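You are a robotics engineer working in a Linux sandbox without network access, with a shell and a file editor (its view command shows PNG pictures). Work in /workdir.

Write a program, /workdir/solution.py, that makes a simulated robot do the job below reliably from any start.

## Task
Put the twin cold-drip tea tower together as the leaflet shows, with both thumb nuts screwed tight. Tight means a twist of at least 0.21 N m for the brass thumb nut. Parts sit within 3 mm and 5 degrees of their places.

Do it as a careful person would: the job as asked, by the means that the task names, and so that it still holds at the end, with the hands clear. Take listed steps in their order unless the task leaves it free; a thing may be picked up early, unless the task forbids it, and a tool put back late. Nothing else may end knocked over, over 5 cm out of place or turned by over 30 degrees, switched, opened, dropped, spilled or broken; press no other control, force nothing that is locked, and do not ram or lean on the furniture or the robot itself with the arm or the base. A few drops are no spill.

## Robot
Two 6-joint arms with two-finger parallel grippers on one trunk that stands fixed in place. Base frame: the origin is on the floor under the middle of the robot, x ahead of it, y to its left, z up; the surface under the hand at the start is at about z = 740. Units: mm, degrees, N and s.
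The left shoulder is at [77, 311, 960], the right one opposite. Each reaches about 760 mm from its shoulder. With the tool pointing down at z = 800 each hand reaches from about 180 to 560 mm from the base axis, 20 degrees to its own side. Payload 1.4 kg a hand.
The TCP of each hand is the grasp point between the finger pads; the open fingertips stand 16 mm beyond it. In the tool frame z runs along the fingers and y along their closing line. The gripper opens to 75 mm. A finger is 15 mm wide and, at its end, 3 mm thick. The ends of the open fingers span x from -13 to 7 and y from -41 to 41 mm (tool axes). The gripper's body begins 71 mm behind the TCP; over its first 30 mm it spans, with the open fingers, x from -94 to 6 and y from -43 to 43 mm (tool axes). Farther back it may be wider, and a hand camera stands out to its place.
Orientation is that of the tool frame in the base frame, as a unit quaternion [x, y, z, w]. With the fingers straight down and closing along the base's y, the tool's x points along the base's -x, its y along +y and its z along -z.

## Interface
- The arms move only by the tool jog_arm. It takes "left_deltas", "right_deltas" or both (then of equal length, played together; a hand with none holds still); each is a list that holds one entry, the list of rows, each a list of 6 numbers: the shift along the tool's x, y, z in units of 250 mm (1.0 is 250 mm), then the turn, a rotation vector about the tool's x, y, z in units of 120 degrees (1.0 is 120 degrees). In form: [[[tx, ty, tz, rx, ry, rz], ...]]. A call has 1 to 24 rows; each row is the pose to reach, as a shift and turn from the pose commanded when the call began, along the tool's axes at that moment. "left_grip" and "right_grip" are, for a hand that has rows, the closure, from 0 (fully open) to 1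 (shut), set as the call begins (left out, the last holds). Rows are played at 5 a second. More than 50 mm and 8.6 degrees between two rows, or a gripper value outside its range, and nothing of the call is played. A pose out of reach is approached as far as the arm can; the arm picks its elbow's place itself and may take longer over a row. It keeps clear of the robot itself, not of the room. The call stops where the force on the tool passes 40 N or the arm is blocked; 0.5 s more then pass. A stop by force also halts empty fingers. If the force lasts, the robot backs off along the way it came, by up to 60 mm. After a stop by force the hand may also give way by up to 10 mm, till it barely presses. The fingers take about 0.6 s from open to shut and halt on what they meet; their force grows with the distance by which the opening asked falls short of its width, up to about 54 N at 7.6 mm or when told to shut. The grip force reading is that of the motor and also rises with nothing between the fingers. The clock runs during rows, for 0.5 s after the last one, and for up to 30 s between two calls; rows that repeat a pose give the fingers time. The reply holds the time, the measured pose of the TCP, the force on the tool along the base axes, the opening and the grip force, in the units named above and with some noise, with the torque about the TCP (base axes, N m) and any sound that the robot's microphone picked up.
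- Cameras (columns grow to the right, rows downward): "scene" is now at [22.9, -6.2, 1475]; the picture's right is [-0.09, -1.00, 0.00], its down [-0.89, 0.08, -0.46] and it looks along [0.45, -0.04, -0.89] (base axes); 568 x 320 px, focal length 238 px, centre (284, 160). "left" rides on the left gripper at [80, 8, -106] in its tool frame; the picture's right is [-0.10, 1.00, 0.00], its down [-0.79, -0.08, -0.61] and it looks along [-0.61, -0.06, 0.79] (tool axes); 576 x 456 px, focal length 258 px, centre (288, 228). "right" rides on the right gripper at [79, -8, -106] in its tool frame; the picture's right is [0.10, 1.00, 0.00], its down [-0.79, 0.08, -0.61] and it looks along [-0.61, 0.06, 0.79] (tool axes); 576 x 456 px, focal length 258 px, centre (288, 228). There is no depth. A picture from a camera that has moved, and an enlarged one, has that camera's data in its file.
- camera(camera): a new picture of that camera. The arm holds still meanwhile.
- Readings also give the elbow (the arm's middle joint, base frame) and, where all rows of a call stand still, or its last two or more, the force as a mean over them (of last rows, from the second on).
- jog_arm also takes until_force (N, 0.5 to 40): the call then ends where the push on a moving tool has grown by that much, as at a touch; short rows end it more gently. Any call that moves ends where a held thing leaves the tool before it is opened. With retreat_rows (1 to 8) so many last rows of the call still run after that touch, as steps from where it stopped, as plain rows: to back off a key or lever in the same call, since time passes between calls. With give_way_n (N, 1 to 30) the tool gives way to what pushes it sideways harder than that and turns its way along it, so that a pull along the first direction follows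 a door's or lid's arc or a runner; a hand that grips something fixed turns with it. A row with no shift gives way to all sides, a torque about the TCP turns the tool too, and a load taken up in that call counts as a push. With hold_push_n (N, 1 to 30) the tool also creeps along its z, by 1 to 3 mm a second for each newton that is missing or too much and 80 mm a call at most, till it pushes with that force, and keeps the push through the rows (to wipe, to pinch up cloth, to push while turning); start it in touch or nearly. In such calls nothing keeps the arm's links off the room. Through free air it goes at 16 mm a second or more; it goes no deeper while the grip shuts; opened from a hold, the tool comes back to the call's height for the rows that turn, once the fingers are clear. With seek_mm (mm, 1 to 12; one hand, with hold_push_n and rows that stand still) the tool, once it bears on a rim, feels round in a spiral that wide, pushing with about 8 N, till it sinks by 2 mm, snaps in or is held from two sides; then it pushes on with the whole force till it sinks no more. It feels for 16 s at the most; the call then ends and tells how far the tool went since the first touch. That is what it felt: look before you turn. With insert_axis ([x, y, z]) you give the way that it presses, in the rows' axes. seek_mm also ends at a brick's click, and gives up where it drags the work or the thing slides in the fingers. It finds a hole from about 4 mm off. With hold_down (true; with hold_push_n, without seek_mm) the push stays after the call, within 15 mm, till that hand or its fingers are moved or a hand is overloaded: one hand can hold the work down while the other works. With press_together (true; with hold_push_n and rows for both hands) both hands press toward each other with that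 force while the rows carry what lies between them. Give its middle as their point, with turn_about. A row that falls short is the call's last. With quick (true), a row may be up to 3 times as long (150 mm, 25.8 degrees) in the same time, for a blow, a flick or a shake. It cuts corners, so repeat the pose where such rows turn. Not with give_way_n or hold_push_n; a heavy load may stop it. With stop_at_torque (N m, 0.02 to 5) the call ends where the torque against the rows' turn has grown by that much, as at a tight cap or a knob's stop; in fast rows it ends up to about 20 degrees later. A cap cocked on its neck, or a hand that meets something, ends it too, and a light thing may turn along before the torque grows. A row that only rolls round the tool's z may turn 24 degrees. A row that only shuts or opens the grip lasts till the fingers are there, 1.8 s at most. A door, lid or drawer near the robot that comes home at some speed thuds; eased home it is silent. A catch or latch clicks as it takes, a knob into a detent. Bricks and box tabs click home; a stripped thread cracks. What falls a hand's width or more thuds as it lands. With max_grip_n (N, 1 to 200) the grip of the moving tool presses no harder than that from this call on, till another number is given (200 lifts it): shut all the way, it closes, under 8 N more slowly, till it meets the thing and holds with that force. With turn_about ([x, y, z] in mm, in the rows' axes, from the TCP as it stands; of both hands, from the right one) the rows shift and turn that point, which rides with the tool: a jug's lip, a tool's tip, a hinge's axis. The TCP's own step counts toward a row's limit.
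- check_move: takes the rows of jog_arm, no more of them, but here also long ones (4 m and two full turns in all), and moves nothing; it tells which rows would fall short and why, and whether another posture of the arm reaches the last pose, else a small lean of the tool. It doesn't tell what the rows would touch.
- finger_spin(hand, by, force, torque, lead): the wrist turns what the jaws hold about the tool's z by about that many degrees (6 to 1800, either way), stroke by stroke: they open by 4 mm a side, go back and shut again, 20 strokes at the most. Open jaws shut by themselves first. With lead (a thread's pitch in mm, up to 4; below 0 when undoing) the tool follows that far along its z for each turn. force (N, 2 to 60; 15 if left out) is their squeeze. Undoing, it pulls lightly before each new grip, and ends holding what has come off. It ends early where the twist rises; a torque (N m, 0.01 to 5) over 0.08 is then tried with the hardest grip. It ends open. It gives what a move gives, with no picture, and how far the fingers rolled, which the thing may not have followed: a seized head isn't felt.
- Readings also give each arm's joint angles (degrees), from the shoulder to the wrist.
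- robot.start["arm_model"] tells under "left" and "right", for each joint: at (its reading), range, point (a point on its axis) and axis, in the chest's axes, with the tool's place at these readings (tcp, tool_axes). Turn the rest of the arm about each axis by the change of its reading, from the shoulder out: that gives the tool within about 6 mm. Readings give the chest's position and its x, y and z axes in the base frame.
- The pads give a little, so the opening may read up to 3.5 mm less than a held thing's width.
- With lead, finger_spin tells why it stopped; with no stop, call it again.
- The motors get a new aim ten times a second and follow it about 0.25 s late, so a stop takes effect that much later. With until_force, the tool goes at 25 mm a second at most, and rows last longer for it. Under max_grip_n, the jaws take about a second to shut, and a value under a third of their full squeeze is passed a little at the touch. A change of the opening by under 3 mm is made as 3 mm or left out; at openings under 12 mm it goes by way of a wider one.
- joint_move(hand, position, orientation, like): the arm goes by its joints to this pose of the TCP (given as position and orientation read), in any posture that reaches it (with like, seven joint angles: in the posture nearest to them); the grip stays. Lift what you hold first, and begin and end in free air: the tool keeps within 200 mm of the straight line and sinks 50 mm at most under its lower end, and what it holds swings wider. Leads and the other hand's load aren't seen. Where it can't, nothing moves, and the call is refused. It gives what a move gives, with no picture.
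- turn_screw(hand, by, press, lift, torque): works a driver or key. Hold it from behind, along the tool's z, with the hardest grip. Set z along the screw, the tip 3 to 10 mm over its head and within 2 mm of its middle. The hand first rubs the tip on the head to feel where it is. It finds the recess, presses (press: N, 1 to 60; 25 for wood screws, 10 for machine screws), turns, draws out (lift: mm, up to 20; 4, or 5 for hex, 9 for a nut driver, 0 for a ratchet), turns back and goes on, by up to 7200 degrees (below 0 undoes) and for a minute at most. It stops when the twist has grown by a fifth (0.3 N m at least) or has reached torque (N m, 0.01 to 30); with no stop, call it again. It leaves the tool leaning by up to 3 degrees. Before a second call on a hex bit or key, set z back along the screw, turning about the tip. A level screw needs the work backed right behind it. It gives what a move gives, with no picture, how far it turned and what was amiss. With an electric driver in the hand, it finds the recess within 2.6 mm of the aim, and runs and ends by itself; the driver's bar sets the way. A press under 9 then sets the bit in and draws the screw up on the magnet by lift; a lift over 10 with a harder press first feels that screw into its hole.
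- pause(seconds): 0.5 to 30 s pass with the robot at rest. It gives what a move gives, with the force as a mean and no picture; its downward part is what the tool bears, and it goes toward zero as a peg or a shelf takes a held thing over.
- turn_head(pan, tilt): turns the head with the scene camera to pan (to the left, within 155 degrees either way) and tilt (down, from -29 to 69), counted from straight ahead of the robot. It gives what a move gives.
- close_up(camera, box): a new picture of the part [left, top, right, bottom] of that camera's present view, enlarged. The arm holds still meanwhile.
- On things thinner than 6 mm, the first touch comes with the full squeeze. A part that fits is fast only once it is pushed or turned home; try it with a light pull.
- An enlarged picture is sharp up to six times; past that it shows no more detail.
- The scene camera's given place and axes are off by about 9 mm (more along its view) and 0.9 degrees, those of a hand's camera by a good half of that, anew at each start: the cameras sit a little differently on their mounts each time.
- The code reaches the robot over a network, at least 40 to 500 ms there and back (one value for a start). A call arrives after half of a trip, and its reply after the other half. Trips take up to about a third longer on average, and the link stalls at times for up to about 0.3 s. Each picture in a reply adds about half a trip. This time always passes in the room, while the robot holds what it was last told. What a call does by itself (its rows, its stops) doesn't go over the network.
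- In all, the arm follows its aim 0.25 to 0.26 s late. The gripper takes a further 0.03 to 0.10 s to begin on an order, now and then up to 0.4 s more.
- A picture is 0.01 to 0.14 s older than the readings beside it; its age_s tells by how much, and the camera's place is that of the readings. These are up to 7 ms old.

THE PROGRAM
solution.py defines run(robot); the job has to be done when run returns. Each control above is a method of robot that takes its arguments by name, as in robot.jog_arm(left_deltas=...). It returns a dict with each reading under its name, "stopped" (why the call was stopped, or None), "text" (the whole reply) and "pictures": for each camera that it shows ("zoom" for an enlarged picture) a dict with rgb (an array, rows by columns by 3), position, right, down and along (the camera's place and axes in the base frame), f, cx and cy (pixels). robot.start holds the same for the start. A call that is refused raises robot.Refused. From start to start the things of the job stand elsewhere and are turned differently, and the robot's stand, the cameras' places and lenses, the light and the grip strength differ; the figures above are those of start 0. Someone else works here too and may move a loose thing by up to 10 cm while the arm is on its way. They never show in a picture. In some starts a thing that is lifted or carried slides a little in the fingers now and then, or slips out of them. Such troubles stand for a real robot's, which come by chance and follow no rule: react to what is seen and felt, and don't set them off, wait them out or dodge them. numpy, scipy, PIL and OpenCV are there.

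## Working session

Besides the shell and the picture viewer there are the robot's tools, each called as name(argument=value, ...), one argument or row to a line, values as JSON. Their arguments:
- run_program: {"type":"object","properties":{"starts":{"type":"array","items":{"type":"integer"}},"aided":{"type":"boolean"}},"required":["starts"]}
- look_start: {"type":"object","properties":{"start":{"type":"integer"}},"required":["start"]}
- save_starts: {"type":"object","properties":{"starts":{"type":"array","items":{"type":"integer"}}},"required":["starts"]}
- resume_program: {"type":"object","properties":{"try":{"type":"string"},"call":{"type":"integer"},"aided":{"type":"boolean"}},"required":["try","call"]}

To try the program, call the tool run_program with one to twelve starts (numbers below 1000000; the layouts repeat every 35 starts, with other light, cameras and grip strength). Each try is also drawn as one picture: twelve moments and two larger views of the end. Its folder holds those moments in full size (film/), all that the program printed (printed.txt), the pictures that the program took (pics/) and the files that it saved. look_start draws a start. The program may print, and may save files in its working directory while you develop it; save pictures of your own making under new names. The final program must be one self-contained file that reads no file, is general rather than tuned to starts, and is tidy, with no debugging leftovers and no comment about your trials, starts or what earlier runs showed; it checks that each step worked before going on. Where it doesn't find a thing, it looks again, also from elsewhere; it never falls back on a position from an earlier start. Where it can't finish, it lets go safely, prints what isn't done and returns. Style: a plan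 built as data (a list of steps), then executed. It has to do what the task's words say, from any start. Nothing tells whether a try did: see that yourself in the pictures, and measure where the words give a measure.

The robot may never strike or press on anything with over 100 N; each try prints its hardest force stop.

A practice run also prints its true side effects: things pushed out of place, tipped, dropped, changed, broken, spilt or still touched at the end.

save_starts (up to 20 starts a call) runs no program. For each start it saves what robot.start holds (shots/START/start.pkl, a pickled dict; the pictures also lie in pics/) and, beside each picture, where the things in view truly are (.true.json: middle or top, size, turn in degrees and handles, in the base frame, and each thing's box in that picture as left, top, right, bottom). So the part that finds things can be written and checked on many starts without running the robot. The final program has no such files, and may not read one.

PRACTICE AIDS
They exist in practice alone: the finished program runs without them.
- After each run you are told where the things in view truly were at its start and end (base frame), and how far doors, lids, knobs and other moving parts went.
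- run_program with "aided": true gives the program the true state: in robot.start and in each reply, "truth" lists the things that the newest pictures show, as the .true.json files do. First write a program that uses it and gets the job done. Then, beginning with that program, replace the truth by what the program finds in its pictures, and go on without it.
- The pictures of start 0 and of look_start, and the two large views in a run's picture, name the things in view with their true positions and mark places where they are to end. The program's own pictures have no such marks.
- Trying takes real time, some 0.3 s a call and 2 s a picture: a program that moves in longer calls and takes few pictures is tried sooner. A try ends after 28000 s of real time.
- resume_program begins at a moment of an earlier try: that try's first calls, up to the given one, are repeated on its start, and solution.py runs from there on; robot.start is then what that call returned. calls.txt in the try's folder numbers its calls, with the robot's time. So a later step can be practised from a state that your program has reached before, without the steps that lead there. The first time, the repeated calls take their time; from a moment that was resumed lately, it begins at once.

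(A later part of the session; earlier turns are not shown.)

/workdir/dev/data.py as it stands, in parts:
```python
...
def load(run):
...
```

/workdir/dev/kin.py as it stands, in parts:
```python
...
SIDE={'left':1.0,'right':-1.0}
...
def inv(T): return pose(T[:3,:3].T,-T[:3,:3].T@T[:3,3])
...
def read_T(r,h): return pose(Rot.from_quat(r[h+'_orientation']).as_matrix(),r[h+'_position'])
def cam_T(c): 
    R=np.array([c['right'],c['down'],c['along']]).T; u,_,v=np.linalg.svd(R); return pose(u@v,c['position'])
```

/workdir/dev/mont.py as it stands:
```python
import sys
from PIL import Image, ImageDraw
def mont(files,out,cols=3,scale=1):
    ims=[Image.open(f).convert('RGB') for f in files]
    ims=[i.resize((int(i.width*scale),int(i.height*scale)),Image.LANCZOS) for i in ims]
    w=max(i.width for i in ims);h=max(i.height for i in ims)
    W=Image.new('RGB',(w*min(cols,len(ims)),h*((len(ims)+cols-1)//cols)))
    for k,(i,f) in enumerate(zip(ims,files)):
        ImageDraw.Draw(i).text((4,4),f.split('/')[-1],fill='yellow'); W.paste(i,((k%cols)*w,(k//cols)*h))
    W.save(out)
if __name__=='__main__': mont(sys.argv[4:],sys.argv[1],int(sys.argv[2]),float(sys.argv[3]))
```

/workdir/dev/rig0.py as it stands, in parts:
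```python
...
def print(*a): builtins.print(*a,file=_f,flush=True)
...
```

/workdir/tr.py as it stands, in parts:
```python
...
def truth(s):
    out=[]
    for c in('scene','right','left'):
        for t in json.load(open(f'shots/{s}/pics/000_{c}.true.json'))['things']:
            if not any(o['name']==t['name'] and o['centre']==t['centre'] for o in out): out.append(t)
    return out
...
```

View /workdir/start0/pics/000_scene.png

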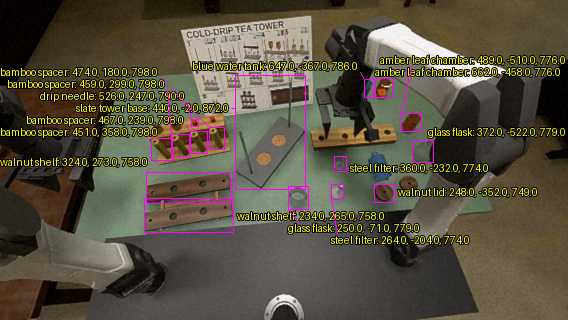

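```bash
cd /workdir; cat dev/align.py dev/rect.py dev/sfm.py dev/fit1.py dev/fit3.py dev/e3.py; cat t.py; ls runs/006_start11 runs/006_start11/pics | head -60; python3 -c "
from tr import truth
for t in truth(11): print(t)"
```

```text
# similarity from the SfM frame to the true frame, by edges of base, shelves and spacers at their true places
import sys,pickle,time;sys.path[:0]=['/workdir/dev','/workdir']
from sol import *
from viz import *
from tr import truth
from data import img
np.set_printoptions(precision=2,suppress=True,linewidth=170)
def things(s):
    out=[]
    for t in truth(s):
        k=t['name'].split()[-1]
        if t['tilt']==0: out.append((k,shift(*t['centre'][:2],t['foot_top_z'][0])@spin(2,t['yaw']*DEG)))
    return out
if __name__=='__main__':
    run=sys.argv[1];s=int(run.split('start')[1]);S=pickle.load(open(run+'/sfm.pkl','rb'));TH=things(s)
    adj=Adjustment();root=adj.node(shift(400,0,800),spread(6,.8));sc=adj.unknowns(1)
    nodes=[(k,adj.node(T,spread((.3,.3,0),(0,0,.3)))) for k,T in TH if k in('base','shelf','spacer')]
    ims=[];t0=time.time()
    for i in range(0,len(S['T']),3):
        T=shift(-400,0,-800)@S['T'][i];p=S['pics'][i]
        if S['n'][i]<80: continue
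        cam=adj.node(pose(T[:3,:3]),spread(.4,.05),Node(root,pose(at=T[:3,3]),sc,np.r_[T[:3,3]*.01,0,0,0][:,None]))
        v=View(img(p),p['f'],(p['cx'],p['cy']))
        L=[adj.see(v,cam,n,SHAPES[k],np.vstack([SHAPES[a].planes_at(b) for a,b in TH])) for k,n in nodes]
        print(i,[(round(x.quality,2),int(x.count)) for x in L].__repr__().replace('np.float64',''))
        if i%12==0: ims.append(L)
    adj.polish();print(time.time()-t0,'root',twist_of(shift(-400,0,-800)@adj.pose(root))/[1,1,1,DEG,DEG,DEG],'scale',adj.x[sc])
    R=adj.pose(root);k=1+adj.x[sc][0]*.01
    S['Ttrue']=[R@pose(T[:3,:3],(T[:3,3]-[400,0,800])*k) for T in S['T']];S['Xtrue']=apply(R,(S['X']-[400,0,800])*k);pickle.dump(S,open(run+'/sfm.pkl','wb'))
    sheet([overlay(adj,L,1.5)[:450] for L in ims])
from fit1 import *
CAL={'left':([-3.19,-3.83,.1,-.11,.42,.5],[-1.18,.23,-.43,3.64,1.23,-1.29],[0,.04,.07,.21,1.15,0],[0,.01,-.01,.09,.02,0]),'right':([2.12,2,-3.29,.19,-.55,-.48],[1.63,-.01,-.3,-.62,.11,1.11],[0,.05,.03,.11,-.12,0],[0,.25,-.01,.1,.08,0])}
log,pics=load('/workdir/runs/006_start11')
P={}
for h in SIDE:
    Ms=[inv(fk(h,read_q(p['r'],h)))@cam_T(p) for p in pics if p['cam']==h];M=Ms[0]@ex(np.mean([lg(inv(Ms[0])@m) for m in Ms],0))
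    for p in pics:
        if p['cam']==h:
            q=ik(h,cam_T(p)@inv(M));g=grav(h,q);c=CAL[h]
            dq=np.array(c[1])+c[2]*g+c[3]*np.tanh(g/.05);dq[0]-=.115*np.sign(q[0]-read_q(p['prev'],h)[0])
            p['T']=fk(h,q+np.radians(dq))@M@ex(np.array(c[0]))
for p in pics:
    if p['cam']=='scene': p['T']=cam_T(p)
    P[int(os.path.basename(p['file'])[:3])]=p
def proj(p,X):
    v=(X-p['T'][:3,3])@p['T'][:3,:3];return v[...,:2]/v[...,2:]*p['f']+[p['cx']-.5,p['cy']-.5]
def rect(p,O,U,V,ur,vr,k=6,gain=1.3):
    us=np.arange(ur[0],ur[1],1/k);vs=np.arange(vr[1],vr[0],-1/k)
    X=np.array(O)+us[None,:,None]*np.array(U)+vs[:,None,None]*np.array(V);uv=proj(p,X).astype(np.float32)
    I=cv2.remap(img(p),uv[...,0],uv[...,1],cv2.INTER_CUBIC);I=np.clip(255*(I/255.)**.8*gain,0,255).astype(np.uint8)
    for u in range(int(ur[0]),int(ur[1])):
        for v in range(int(vr[0]),int(vr[1])):
            if u%5==0 and v%5==0: cv2.circle(I,(int((u-ur[0])*k),int((vr[1]-v)*k)),1,(255,255,0) if u%10==0 and v%10==0 else (255,0,255),-1)
    for u in range(int(ur[0]),int(ur[1])):
        if u%10==0 and (k>3 or u%20==0): cv2.putText(I,str(u),(int((u-ur[0])*k)-8,12),0,.4,(255,255,255))
    for v in range(int(vr[0]),int(vr[1])):
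        if v%10==0: cv2.putText(I,str(v),(0,int((vr[1]-v)*k)+4),0,.4,(255,255,255))
    return I
def side(p,O,ur,vr,k=6):
    d=np.array(O)-p['T'][:3,3];U=np.array([d[1],-d[0],0])/np.hypot(*d[:2]);return rect(p,O,U,[0,0,1],ur,vr,k)
def row(L):
    h=max(i.shape[0] for i in L);return np.hstack([np.pad(i,((0,h-i.shape[0]),(0,4),(0,0))) for i in L])
def save(rows,f='/tmp/a.png'):
    R=[row(r) for r in rows];w=max(r.shape[1] for r in R);cv2.imwrite(f,np.vstack([np.pad(r,((0,4),(0,w-r.shape[1]),(0,0))) for r in R])[:,:,::-1])
if __name__=='__main__':
    save([[side(P[10],(469,-304,740),(-35,35),(-12,92),5),side(P[15],(451,-410,740),(-30,30),(-12,92),5),side(P[20],(359,-369,740),(-25,25),(-12,92),5),side(P[25],(744,-342,740),(-35,35),(-8,100),5),side(P[36],(477.8,-126.8,960),(-12,12),(0,50),11)],
          [side(P[53],(567.5,296,810),(-22,22),(-5,35),9),side(P[48],(565,236,810),(-15,15),(-5,35),9),rect(P[45],(508,298,848),(1,0,0),(0,1,0),(-16,16),(-16,16),11),rect(P[27],(337,-469,759),(1,0,0),(0,1,0),(-35,35),(-35,35),5)]])
from data import *
from scipy.optimize import least_squares
from scipy.sparse import lil_matrix
run=sys.argv[1]
log,pics=load(run)
pics=[p for p in pics if p['cam']!='scene' and not p['zoom']]
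sift=cv2.SIFT_create(contrastThreshold=0.015)
masks={}
for h in SIDE:
    S=np.array([cv2.cvtColor(img(p),cv2.COLOR_RGB2GRAY) for p in pics if p['cam']==h])
    m=(np.percentile(S,90,axis=0)<50).astype(np.uint8); m[:150]=0; m[330:]=1
    masks[h]=255*(1-cv2.dilate(m,np.ones((9,9))))
for p in pics:
    g=cv2.cvtColor(img(p),cv2.COLOR_RGB2GRAY)
    kp,d=sift.detectAndCompute(g,masks[p['cam']])
    p['uv']=np.array([k.pt for k in kp])+0.25; p['d']=np.sqrt(d/d.sum(1,keepdims=True)); p['T']=cam_T(p)
    p['n']=(p['uv']-[p['cx'],p['cy']])/p['f']
bf=cv2.BFMatcher()
parent={}
def find(a):
    while parent.setdefault(a,a)!=a: parent[a]=parent[parent[a]]; a=parent[a]
    return a
for i in range(len(pics)):
  for j in range(i):
    a,b=pics[i],pics[j]
    if a['T'][:3,2]@b['T'][:3,2]<0.6: continue
    m=[x for x,y in bf.knnMatch(a['d'],b['d'],k=2) if x.distance<0.72*y.distance]
    if len(m)<15: continue
    A=a['n'][[x.queryIdx for x in m]];B=b['n'][[x.trainIdx for x in m]]
    E,ok=cv2.findEssentialMat(A,B,np.eye(3),cv2.RANSAC,0.999,0.8/258)
    if ok is None or ok.sum()<14: continue
    for x,o in zip(m,ok.ravel()):
        if o: parent[find((i,x.queryIdx))]=find((j,x.trainIdx))
tr={}
for a in list(parent): tr.setdefault(find(a),[]).append(a)
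tracks=[t for t in tr.values() if len(t)>=3 and len({i for i,_ in t})==len(t)]
def tri(t,Ts):
    A=np.zeros((3,3));b=np.zeros(3)
    for i,k in t:
        d=Ts[i][:3,:3]@np.append(pics[i]['n'][k],1);d/=np.linalg.norm(d);M=np.eye(3)-np.outer(d,d);A+=M;b+=M@Ts[i][:3,3]
    return np.linalg.solve(A+1e-9*np.eye(3),b),np.linalg.eigvalsh(A)[0]
Ts=[p['T'] for p in pics]
X=[];T2=[]
for t in tracks:
    x,e=tri(t,Ts)
    if e>0.01 and all((inv(Ts[i])@np.append(x,1))[2]>80 for i,_ in t) and np.linalg.norm(x-[400,0,800])<1500: X.append(x);T2.append(t)
X=np.array(X);print(len(X),'points')
ci=np.array([i for t in T2 for i,_ in t]);pi=np.array([n for n,t in enumerate(T2) for _ in t]);uv=np.array([pics[i]['n'][k] for t in T2 for i,k in t])
N=len(pics);R=np.array([T[:3,:3] for T in Ts]);P=np.array([T[:3,3] for T in Ts]);R0_=R.copy();P0=P.copy()
side=np.array([p['cam']=='left' for p in pics]).astype(int); K=np.zeros((2,4))
import scipy.sparse as sp, scipy.sparse.linalg as spl
def skew(v): 
    S=np.zeros(v.shape[:-1]+(3,3));S[...,0,1]=-v[...,2];S[...,0,2]=v[...,1];S[...,1,2]=-v[...,0];return S-np.swapaxes(S,-1,-2)
for it,sc in enumerate([30,30,20,20,10,10,5,5,3,3,2,2,1,1,1,.6,.6,.6,.5,.5,.5,.5,.5,.5]):
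    v=np.einsum('nji,nj->ni',R[ci],X[pi]-P[ci]);n=v[:,:2]/v[:,2:];k=K[side[ci]];r2=(n**2).sum(1,keepdims=True)
    res=(n*(1+k[:,:1]+k[:,1:2]*r2)+k[:,2:]-uv)*258.5
    e=np.linalg.norm(res,axis=1);w=1/np.sqrt(1+(e/sc)**2)*(v[:,2]>30)/0.4
    D=np.zeros((len(v),2,3));D[:,0,0]=D[:,1,1]=1/v[:,2];D[:,:,2]=-n/v[:,2:];D*=258.5
    JX=D@np.swapaxes(R[ci],1,2);Jr=D@skew(v)
    JK=np.zeros((len(v),2,4));JK[:,:,0]=n;JK[:,:,1]=n*r2;JK[:,0,2]=JK[:,1,3]=1;JK*=258.5
    J=np.concatenate([Jr,-JX,JX,JK],2)*w[:,None,None]
    cols=np.concatenate([ci[:,None]*6+np.arange(6),6*N+8+pi[:,None]*3+np.arange(3),6*N+side[ci][:,None]*4+np.arange(4)],1)
    J=sp.csr_matrix((J.ravel(),(np.repeat(np.arange(2*len(v)),13),np.repeat(cols,2,0).ravel())),shape=(2*len(v),6*N+8+3*len(X)))
    pw=np.concatenate([np.tile([1/.06]*3+[1/10]*3,N),np.full(8,1/(0.03 if it>12 else 1e-5)),np.full(3*len(X),1/300)])**2
    pr=np.concatenate([np.hstack([Rot.from_matrix(np.swapaxes(R0_,1,2)@R).as_rotvec(),P-P0]).ravel(),K.ravel(),np.zeros(3*len(X))])
    d=spl.spsolve((J.T@J+sp.diags(pw)).tocsc(),-J.T@(res*w[:,None]).ravel()-pw*pr,permc_spec='MMD_AT_PLUS_A')
    dc=d[:6*N].reshape(N,6);R=R@Rot.from_rotvec(dc[:,:3]).as_matrix();P=P+dc[:,3:];K+=d[6*N:6*N+8].reshape(2,4);X+=d[6*N+8:].reshape(-1,3)
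print('median',np.median(e),'K',K.round(4),'obs per view',np.bincount(ci[e<1],minlength=N))
pickle.dump(dict(T=[pose(a,b) for a,b in zip(R,P)],X=X,K=K,n=np.bincount(ci[e<1],minlength=N),pics=[{k:v for k,v in p.items() if k not in('d','uv','n')} for p in pics]),open(f'{run}/sfm.pkl','wb'))
from data import *
from scipy.optimize import least_squares
np.set_printoptions(precision=2,suppress=True,linewidth=170)
def ex(v): return pose(Rot.from_rotvec(np.radians(v[3:])).as_matrix(),v[:3])
def lg(T): return np.r_[T[:3,3],Rot.from_matrix(T[:3,:3]).as_rotvec(degrees=True)]
AX=[2,1,1,1,2,0]
MASS=[(1,1.47,(0,0,132)),(2,0.98,(122,0,54)),(3,0.47,(55,0,0)),(4,0.4,(35,0,0)),(5,0.7,(80,0,0))]
def grav(h,q):
    F=frames(h,q);s=SIDE[h];sg=[-s,1,1,1,s,-s];t=np.zeros(6)
    for j in range(6):
        for k,m,c in MASS:
            if k>=j: t[j]+=sg[j]*F[j][:3,AX[j]]@np.cross((F[k]@np.append(c,1))[:3]-F[j][:3,3],[0,0,-9.81*m])/1000
    return t
def getdata(run):
    S=pickle.load(open(f'{run}/sfm.pkl','rb'));D=[]
    for T,p,n in zip(S['T'],S['pics'],S['n']):
        h=p['cam'];q=ik(h,read_T(p['r'],h))
        if n>60: D.append(dict(h=h,q=q,T=T,Tr=p['T'],g=grav(h,q),dq=q-ik(h,read_T(p['prev'],h)),M=inv(fk(h,q))@p['T']))
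    return D
if __name__=='__main__':
  for run in sys.argv[1:]:
    D=getdata(run)
    for h in SIDE:
        M=np.array([lg(inv(d['M'])@[e for e in D if e['h']==h][0]['M']) for d in D if d['h']==h]); print(run,h,'mount sd',M.std(0))
        E=np.array([lg(inv(d['Tr'])@d['T']) for d in D if d['h']==h]); print('  raw err mean',E.mean(0),'sd',E.std(0))
    for feats in (['o'],['o','g'],['o','g','s'],['o','g','q'],['o','g','d'],['o','g','s','d','q']):
        n=6*len(feats)+6
        def res(x,raw=False):
            out=[]
            for d in D:
                a=x[7:7+n] if d['h']=='left' else x[7+n:]
                f={'o':np.ones(6),'g':d['g'],'s':np.tanh(d['g']/0.05),'q':d['q']-[0,0,1.57,1,1.57,0],'d':np.sign(d['dq'])}
                dq=sum(a[6+6*i:12+6*i]*f[k] for i,k in enumerate(feats))
                T=fk(d['h'],d['q']+np.radians(dq))@d['M']@ex(a[:6])
                S=d['T'].copy();S[:3,3]=(S[:3,3]-[400,0,800])*(1+x[6]/100);S=ex(x[:6])@S;S[:3,3]+=[400,0,800]
                out.append(lg(inv(T)@S))
            out=np.array(out)
            if raw: return out
            return np.r_[(out/[1,1,1,.15,.15,.15]).ravel(),x[:7]/50,x[7:]/np.tile(np.r_[4,4,4,.5,.5,.5,np.full(n-6,3)],2)]
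        r=least_squares(res,np.zeros(7+2*n),loss='soft_l1',max_nfev=12)
        print(feats,'rms',res(r.x,True).std(0),'gauge',r.x[:7])
        if len(feats) in (2,5):
            for a in (r.x[7:7+n],r.x[7+n:]): print('    ',' '.join(k+str(a[6*i:6*i+6]) for i,k in enumerate(['m']+feats)))
from fit1 import *
def jac(h,q,T):
    F=frames(h,q);s=SIDE[h];sg=[-s,1,1,1,s,-s];J=np.zeros((6,6))
    for j in range(6):
        a=sg[j]*F[j][:3,AX[j]];J[:3,j]=T[:3,:3].T@np.cross(a,T[:3,3]-F[j][:3,3])*np.pi/180;J[3:,j]=T[:3,:3].T@a
    return J
for run in sys.argv[1:]:
    DD=getdata(run);S=pickle.load(open(run+'/sfm.pkl','rb'));X=S['X']
    print(run)
    for h in SIDE:
        D=[d for d in DD if d['h']==h]
        Ms=[d['M'] for d in D];M=Ms[0]@ex(np.mean([lg(inv(Ms[0])@m) for m in Ms],0))
        for d in D: d['M']=M; d['q']=ik(h,d['Tr']@inv(M))
        c=np.array([60,300*SIDE[h],920]);x=np.zeros(7+12);sig=np.r_[20,20,20,2,2,1e-3,2,4,4,4,.5,.5,.5,np.full(6,3)]
        for it in range(8):
            Js=[];rs=[]
            for d in D:
                q=d['q']+np.radians(x[13:]+d['g']*[0,.04,.08,.2,.5,0]-np.sign(d['dq'])*[.115,0,0,.015,.035,.04]+np.tanh(d['g']/.05)*[0,.05,0,.08,.05,0])
                T=fk(h,q)@M@ex(x[7:13])
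                def G(x):
                    S=d['T'].copy();S[:3,3]=(S[:3,3]-[400,0,800])*(1+x[6]/100)+[400,0,800]-c;S=ex(x[:6])@S;S[:3,3]+=c;return lg(inv(T)@S)
                r=G(x);J=np.zeros((6,len(x)))
                for k in range(7): J[:,k]=-(G(x[:7]+np.eye(7)[k]*.01)-r)/.01
                J[:,7:13]=np.eye(6);J[:,13:]=jac(h,q,T);Js.append(J);rs.append(r)
            rs=np.array(rs);w=1/np.array([.5,.5,.5,.07,.07,.07]);w=w/np.sqrt(1+(rs*w/2)**2)
            A=(np.array(Js)*w[:,:,None]).reshape(-1,len(x));H=A.T@A+np.diag(sig**-2.);x+=np.linalg.solve(H,A.T@(rs*w).ravel()-x/sig**2)
        print(h,'mad',1.48*np.median(abs(rs),0),'\n   root',x[:7],'m',x[7:13],'o',x[13:]);print('   sd',np.sqrt(np.diag(np.linalg.inv(H))))
def ex(v): return pose(Rot.from_rotvec(np.radians(v[3:])).as_matrix(),v[:3])
CAL={'left':([-3.19,-3.83,.1,-.11,.42,.5],[-1.18,.5,-.1,3.9,1.23,-1.29]),'right':([2.12,2,-3.29,.19,-.55,-.48],[1.63,.4,-.1,-.4,.11,1.11])}
def run(robot):
    g=Rig(robot); rng=np.random.default_rng(5)
    M={h:inv(g.T(h))@cam_T(robot.start['pictures'][h])@ex(CAL[h][0]) for h in SIDE}
    park={'left':fk('left',np.radians([-100,-40,110,70,90,0])),'right':fk('right',np.radians([-100,-40,110,70,90,0]))}
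    def cam(h,q): return fk(h,q+np.radians(CAL[h][1]))@M[h]
    def look(h,X,el,dist,size,azp=None):
        best=None;s=SIDE[h];X=np.array(X,float)
        for _ in range(6000):
            az=rng.uniform(-180,180) if azp is None else azp+rng.uniform(-10,10)
            e=np.radians(el+rng.uniform(-3,3));d=dist*rng.uniform(1,1.5)
            c=X+d*np.array([-np.cos(e)*np.cos(np.radians(az)),-np.cos(e)*np.sin(np.radians(az)),np.sin(e)])
            T=tool((0,0,0),az+rng.uniform(-20,20),90-37.6-np.degrees(e)+rng.uniform(12,25));T[:3,3]=c-T[:3,:3]@M[h][:3,3]
            q=ik(h,T);p=T[:3,3]
            if margin(q)<5 or min(p[2],c[2])<885 or min(p[0],c[0])<200 or min(s*p[1],s*c[1])<160 or p[0]>620: continue
            if best is None or d<best[0]: best=(d,T)
        if best is None: print('no view',X,el); return
        g.joints(h,best[1],hold=2)
        v=inv(cam(h,read_q(g.r,h)))@np.append(X,1);u=v[:2]/v[2]*258.5+[288,228];k=max(size/2/v[2]*258.5,38)
        g.call('close_up',camera=h,box=[int(max(0,u[0]-k*1.26)),int(max(0,u[1]-k)),int(min(576,u[0]+k*1.26)),int(min(456,u[1]+k))])
    def scene(X,k):
        c=sc;v=inv(cam_T(c))@np.append(X,1);u=v[:2]/v[2]*c['f']+[284,160];k=k/v[2]*c['f']
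        g.call('close_up',camera='scene',box=[int(max(0,u[0]-k*1.775)),int(max(0,u[1]-k)),int(min(568,u[0]+k*1.775)),int(min(320,u[1]+k))])
    try:
        for h in SIDE:
            T=g.cmd[h].copy(); T[2,3]=1010; g.line(h,T); g.joints(h,park[h])
        g.call('turn_head',pan=-5,tilt=59)
        sc=g.call('camera',camera='scene')['pictures']['scene']
        for X,size in (((469,-304,779),100),((451,-410,776),95),((359,-369,774),90),((744,-342,786),115),((337,-469,749),70),((653,-497,776),95)):
            for el in (24,60): look('right',X,el,190,size)
        look('right',(472,-17,754),35,300,170); look('right',(478,-127,985),0,150,60);look('right',(478,-127,990),35,150,50)
        g.joints('right',park['right'])
        for X,size,els in (((508,298,840),50,(25,65)),((565,236,830),50,(25,55)),((568,296,825),50,(25,55)),((535,268,800),200,(25,60)),((425,314,760),130,(30,70)),((381,317,750),220,(30,70))):
            for el in els: look('left',X,el,170,size)
        look('left',(535,268,800),30,250,170,-90)
        g.joints('left',park['left'])
        for az,th,roll,gr in ((90,80,0,0),(90,80,90,0),(90,80,90,1),(90,80,-90,0),(0,10,0,0),(80,20,0,0)):
            T=tool((330,-60,1060) if th>50 else (300,-200,980),az,th,roll)
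            if margin(ik('right',T))<1: print('skip',az,th,roll);continue
            g.joints('right',T,hold=2,right_grip=gr);scene((T@[-10,0,-75,1])[:3],135)
    finally: g.save()
import sys; sys.path.insert(0,'dev')
from fit1 import *
for run in ('runs/007_start11','runs/007_start3'):
    log=pickle.load(open(run+'/log.pkl','rb'));h='right';X=[];Y=[]
    for name,kw,r in log[2:]:
        if name=='joint_move': C=pose(Rot.from_quat(kw['orientation']).as_matrix(),kw['position'])
        elif name=='jog_arm':
            d=np.array(kw['right_deltas'][0][-1]);C=C@pose(Rot.from_rotvec(d[3:]*120,degrees=True).as_matrix(),d[:3]*250)
        q=read_q(r,h);F=frames(h,q);sg=[1,1,1,1,-1,1];p=F[-1][:3,3]
        tau=[sg[j]*F[j][:3,AX[j]]@(np.cross((p-F[j][:3,3])/1000,r[h+'_contact_force'])+r[h+'_moment']) for j in range(6)]
        X.append(q-ik(h,C));Y.append(tau)
    X=np.array(X);Y=np.array(Y)
    print([np.polyfit(X[:,j],Y[:,j],1).round(2) for j in range(6)],[np.corrcoef(X[:,j],Y[:,j])[0,1].round(2) for j in range(6)])
runs/006_start11:
calls.txt
film
film.png
log.pkl
out.txt
pics
printed.txt
solution.py

runs/006_start11/pics:
000_left.json
000_left.png
000_right.json
000_right.png
000_scene.json
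000_scene.png
007_scene.json
007_scene.png
010_zoom.json
010_zoom.png
012_zoom.json
012_zoom.png
015_zoom.json
015_zoom.png
017_zoom.json
017_zoom.png
020_zoom.json
020_zoom.png
022_zoom.json
022_zoom.png
025_zoom.json
025_zoom.png
027_zoom.json
027_zoom.png
030_zoom.json
030_zoom.png
033_zoom.json
033_zoom.png
036_zoom.json
036_zoom.png
038_zoom.json
038_zoom.png
043_zoom.json
043_zoom.png
045_zoom.json
045_zoom.png
048_zoom.json
048_zoom.png
050_zoom.json
050_zoom.png
053_zoom.json
053_zoom.png
055_zoom.json
055_zoom.png
058_zoom.json
058_zoom.png
060_zoom.json
060_zoom.png
063_zoom.json
{'name': 'slate tower base', 'centre': [472.0, -17.0, 872.0], 'size': [270.0, 110.0, 264.0], 'yaw': 93.0, 'tilt': 0, 'foot_top_z': [740.0, 1004.0], 'box': [250, 145, 322, 204]}
{'name': 'walnut shelf', 'centre': [336.0, 320.0, 758.0], 'size': [260.0, 56.0, 12.0], 'yaw': -94.0, 'tilt': 0, 'foot_top_z': [752.0, 764.0], 'box': [158, 213, 233, 232]}
{'name': 'walnut shelf', 'centre': [425.0, 314.0, 758.0], 'size': [260.0, 56.0, 12.0], 'yaw': -94.0, 'tilt': 0, 'foot_top_z': [752.0, 764.0], 'box': [168, 192, 237, 209]}
{'name': 'bamboo spacer', 'centre': [510.0, 358.0, 798.0], 'size': [24.0, 24.0, 100.0], 'yaw': -92.0, 'tilt': 0, 'foot_top_z': [748.0, 848.0], 'box': [186, 167, 201, 186]}
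{'name': 'bamboo spacer', 'centre': [505.0, 238.0, 798.0], 'size': [24.0, 24.0, 100.0], 'yaw': -92.0, 'tilt': 0, 'foot_top_z': [748.0, 848.0], 'box': [217, 168, 229, 187]}
{'name': 'glass flask', 'centre': [595.0, -150.0, 779.0], 'size': [58.0, 58.0, 79.0], 'yaw': 27.0, 'tilt': 0, 'foot_top_z': [740.0, 819.0], 'box': [308, 152, 322, 171]}
{'name': 'amber leaf chamber', 'centre': [451.0, -410.0, 776.0], 'size': [46.0, 46.0, 72.0], 'yaw': 167.0, 'tilt': 0, 'foot_top_z': [740.0, 812.0], 'box': [376, 179, 393, 195]}
{'name': 'steel filter', 'centre': [359.0, -369.0, 774.0], 'size': [37.0, 37.0, 68.0], 'yaw': -171.0, 'tilt': 0, 'foot_top_z': [740.0, 808.0], 'box': [373, 204, 386, 218]}
{'name': 'blue water tank', 'centre': [617.0, 42.0, 786.0], 'size': [56.0, 56.0, 92.0], 'yaw': -75.0, 'tilt': 0, 'foot_top_z': [740.0, 832.0], 'box': [265, 146, 278, 166]}
{'name': 'walnut lid', 'centre': [337.0, -469.0, 749.0], 'size': [57.0, 57.0, 19.0], 'yaw': -88.0, 'tilt': 0, 'foot_top_z': [740.0, 759.0], 'box': [398, 210, 416, 225]}
{'name': 'bamboo spacer', 'centre': [508.0, 298.0, 798.0], 'size': [24.0, 24.0, 100.0], 'yaw': -92.0, 'tilt': 0, 'foot_top_z': [748.0, 848.0], 'box': [202, 168, 215, 186]}
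{'name': 'bamboo spacer', 'centre': [503.0, 178.0, 798.0], 'size': [24.0, 24.0, 100.0], 'yaw': -92.0, 'tilt': 0, 'foot_top_z': [748.0, 848.0], 'box': [233, 168, 243, 187]}
{'name': 'glass flask', 'centre': [469.0, -304.0, 779.0], 'size': [58.0, 58.0, 79.0], 'yaw': 23.0, 'tilt': 0, 'foot_top_z': [740.0, 819.0], 'box': [348, 175, 365, 195]}
{'name': 'amber leaf chamber', 'centre': [653.0, -497.0, 776.0], 'size': [46.0, 46.0, 72.0], 'yaw': -156.0, 'tilt': 0, 'foot_top_z': [740.0, 812.0], 'box': [381, 142, 396, 157]}
{'name': 'steel filter', 'centre': [310.0, -233.0, 774.0], 'size': [37.0, 37.0, 68.0], 'yaw': -118.0, 'tilt': 0, 'foot_top_z': [740.0, 808.0], 'box': [340, 218, 351, 232]}
{'name': 'blue water tank', 'centre': [744.0, -342.0, 786.0], 'size': [56.0, 56.0, 92.0], 'yaw': 68.0, 'tilt': 0, 'foot_top_z': [740.0, 832.0], 'box': [344, 125, 359, 144]}
```

```bash
cd /workdir/runs/006_start11/pics; python3 /workdir/dev/mont.py /tmp/a.png 4 0.8 010_zoom.png 012_zoom.png 015_zoom.png 017_zoom.png 020_zoom.png 022_zoom.png 025_zoom.png 027_zoom.png 033_zoom.png 036_zoom.png 038_zoom.png 043_zoom.png; python3 /workdir/dev/mont.py /tmp/b.png 4 0.8 045_zoom.png 048_zoom.png 050_zoom.png 053_zoom.png 055_zoom.png 058_zoom.png 060_zoom.png 063_zoom.png 065_zoom.png 068_zoom.png; ls; ls ../../001_start0/pics
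```

```text
000_left.json
000_left.png
000_right.json
000_right.png
000_scene.json
000_scene.png
007_scene.json
007_scene.png
010_zoom.json
010_zoom.png
012_zoom.json
012_zoom.png
015_zoom.json
015_zoom.png
017_zoom.json
017_zoom.png
020_zoom.json
020_zoom.png
022_zoom.json
022_zoom.png
025_zoom.json
025_zoom.png
027_zoom.json
027_zoom.png
030_zoom.json
030_zoom.png
033_zoom.json
033_zoom.png
036_zoom.json
036_zoom.png
038_zoom.json
038_zoom.png
043_zoom.json
043_zoom.png
045_zoom.json
045_zoom.png
048_zoom.json
048_zoom.png
050_zoom.json
050_zoom.png
053_zoom.json
053_zoom.png
055_zoom.json
055_zoom.png
058_zoom.json
058_zoom.png
060_zoom.json
060_zoom.png
063_zoom.json
063_zoom.png
065_zoom.json
065_zoom.png
068_zoom.json
068_zoom.png
073_zoom.json
073_zoom.png
075_zoom.json
075_zoom.png
078_zoom.json
078_zoom.png
080_zoom.json
080_zoom.png
083_zoom.json
083_zoom.png
000_left.json
000_left.png
000_right.json
000_right.png
000_scene.json
000_scene.png
001_zoom.json
001_zoom.png
002_zoom.json
002_zoom.png
003_zoom.json
003_zoom.png
004_zoom.json
004_zoom.png
005_zoom.json
005_zoom.png
006_zoom.json
006_zoom.png
007_zoom.json
007_zoom.png
008_zoom.json
008_zoom.png
009_zoom.json
009_zoom.png
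010_zoom.json
010_zoom.png
```

View /tmp/a.png

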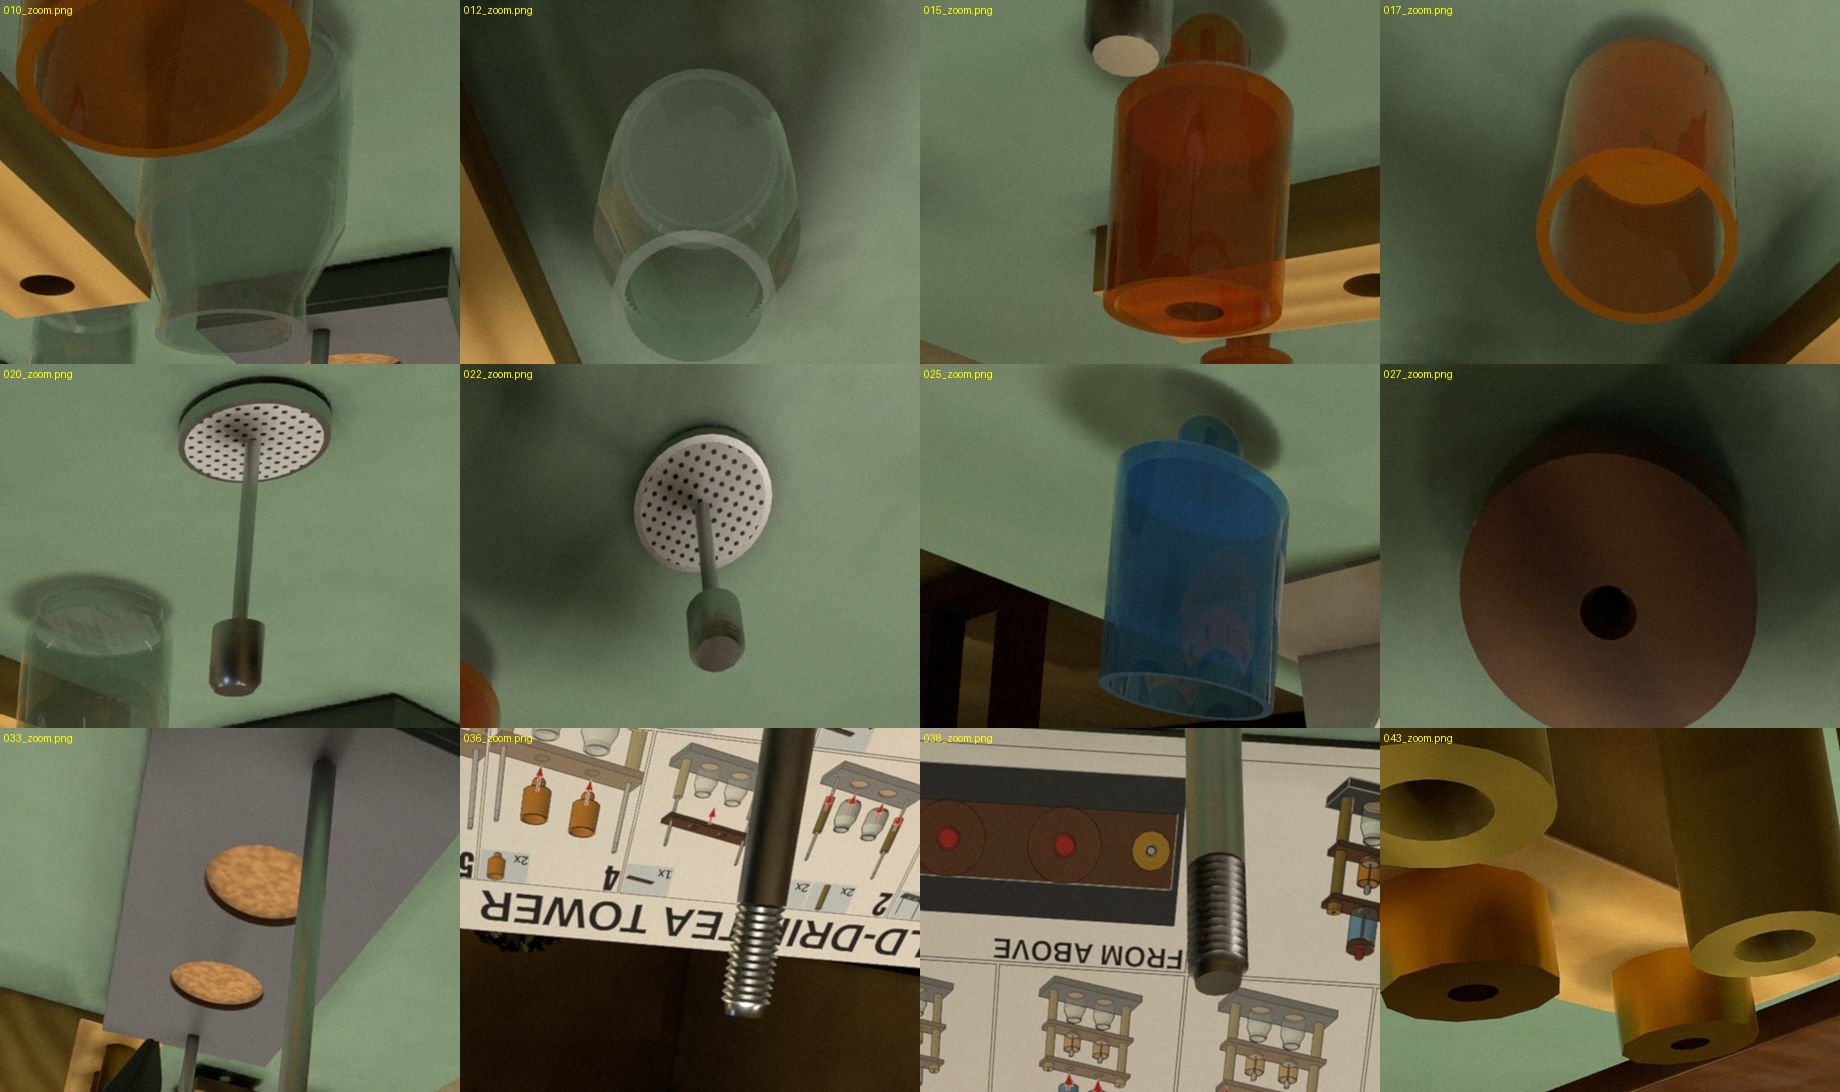

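View /tmp/b.png

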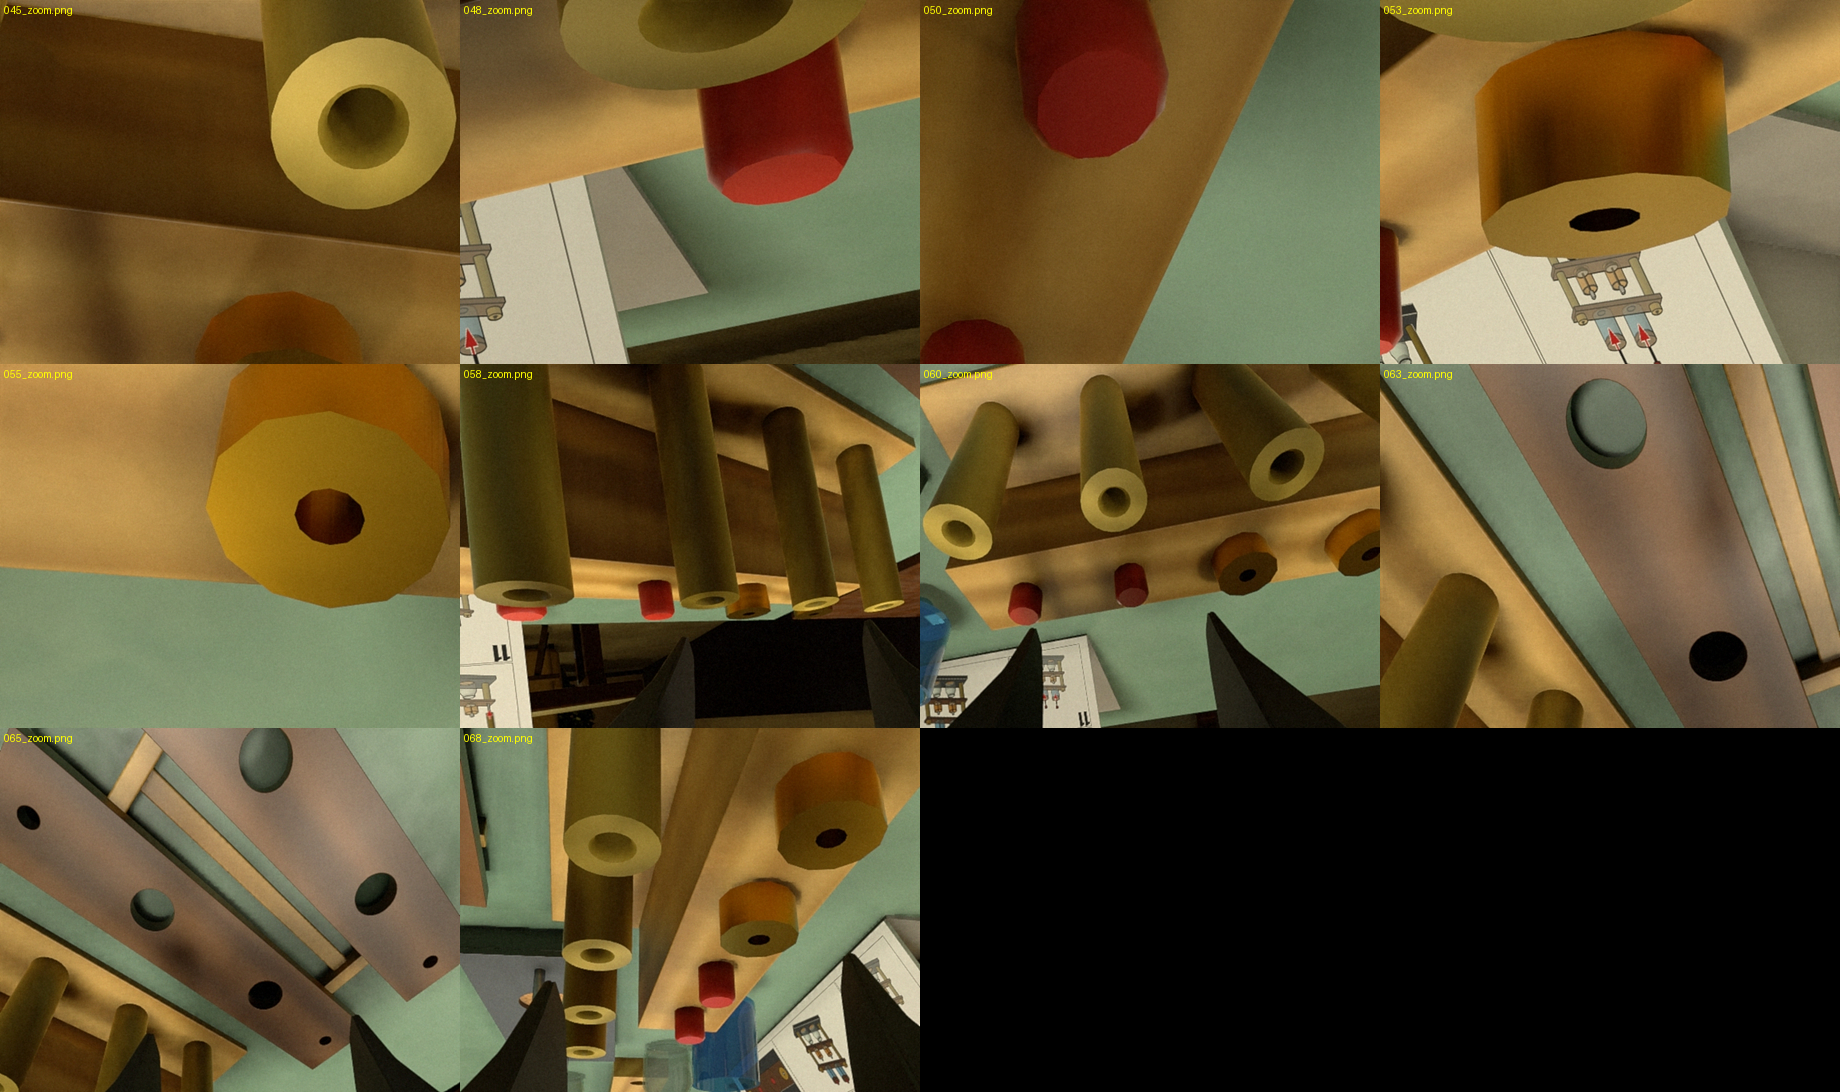

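```bash
cd /workdir/runs/006_start11/pics; python3 /workdir/dev/mont.py /tmp/a.png 3 1.1 073_zoom.png 075_zoom.png 078_zoom.png 080_zoom.png 083_zoom.png 007_scene.png 000_left.png 000_right.png 000_scene.png; cd /workdir; python3 - <<'E'
import sys,pickle;sys.path.insert(0,'dev')
from kin import *
np.set_printoptions(precision=3,suppress=True,linewidth=170)
for s in range(0,35,5):
    r=pickle.load(open(f'shots/{s}/start.pkl','rb'))
    print(s,[np.r_[(M:=inv(read_T(r,h))@cam_T(r['pictures'][h]))[:3,3],Rot.from_matrix(M[:3,:3]).as_rotvec(degrees=True)] for h in SIDE], r['pictures']['scene']['position'])
print(r['text'][:1500]); print(r.keys())
E
```

```text
0 [array([  79.373,    8.693, -106.095,  -28.49 ,  -31.311,   91.741]), array([  77.983,   -6.864, -105.343,  -30.548,  -27.732,   81.088])] [  22.9   -6.2 1475. ]
5 [array([  80.313,    7.788, -106.141,  -28.273,  -31.261,   91.734]), array([  80.514,   -6.5  , -104.856,  -30.388,  -27.574,   81.038])] [  30.5    6.7 1482.2]
10 [array([  79.097,    8.12 , -106.067,  -28.506,  -31.399,   91.783]), array([  78.784,   -7.825, -105.448,  -30.543,  -27.803,   81.092])] [  35.9   -4.1 1488.1]
15 [array([  80.551,    8.139, -106.111,  -28.472,  -31.353,   91.874]), array([  80.157,   -6.62 , -105.197,  -30.62 ,  -27.775,   81.183])] [  26.2  -26.5 1482.4]
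20 [array([  80.325,    7.95 , -106.126,  -28.553,  -31.311,   91.885]), array([  79.966,   -6.849, -105.626,  -30.64 ,  -27.658,   81.085])] [  30.6  -17.3 1484.2]
25 [array([  80.324,    8.186, -105.979,  -28.693,  -31.261,   91.708]), array([  79.484,   -6.75 , -105.165,  -30.726,  -27.655,   80.984])] [  23.2  -15.  1476.4]
30 [array([  78.382,    7.943, -105.972,  -28.553,  -31.481,   91.734]), array([  78.618,   -8.724, -104.836,  -30.688,  -27.884,   81.124])] [  23.4   -1.5 1475.1]
t: 0.0
left_position: [329.8, 219.1, 968.0]
left_orientation: [0.001, 1.0, 0.0, 0.003]
left_contact_force: [0.6, -0.6, 0.1]
left_moment: [-0.01, 0.0, 0.0]
left_width: 75.0
left_finger_force: 0.1
left_joint angles: [14.5, 11.0, 0.0, 95.1, 73.5, 90.1, 14.4]
left_elbow: [128.0, 282.0, 1219.1]
right_position: [294.0, -409.4, 965.2]
right_orientation: [-0.001, 1.0, 0.002, 0.0]
right_contact_force: [-0.1, -0.5, -0.4]
right_moment: [0.0, -0.02, -0.02]
right_width: 75.0
right_finger_force: 0.0
right_joint angles: [-21.6, 5.9, 0.0, 101.7, 72.4, 89.8, -21.7]
right_elbow: [104.2, -316.9, 1223.2]
chest position: [-0.1, 0.0, 960.0]
chest axes: [[1.0, -0.0002, 0.0], [0.0002, 1.0, 0.0], [0.0, 0.0, 1.0]]
head pan, tilt: [-1.3, 62.7]
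dict_keys(['stopped', 'text', 't', 'left_position', 'left_orientation', 'left_contact_force', 'left_moment', 'left_width', 'left_finger_force', 'left_joint angles', 'left_elbow', 'right_position', 'right_orientation', 'right_contact_force', 'right_moment', 'right_width', 'right_finger_force', 'right_joint angles', 'right_elbow', 'chest position', 'chest axes', 'head pan, tilt', 'pictures', 'arm_model'])
```

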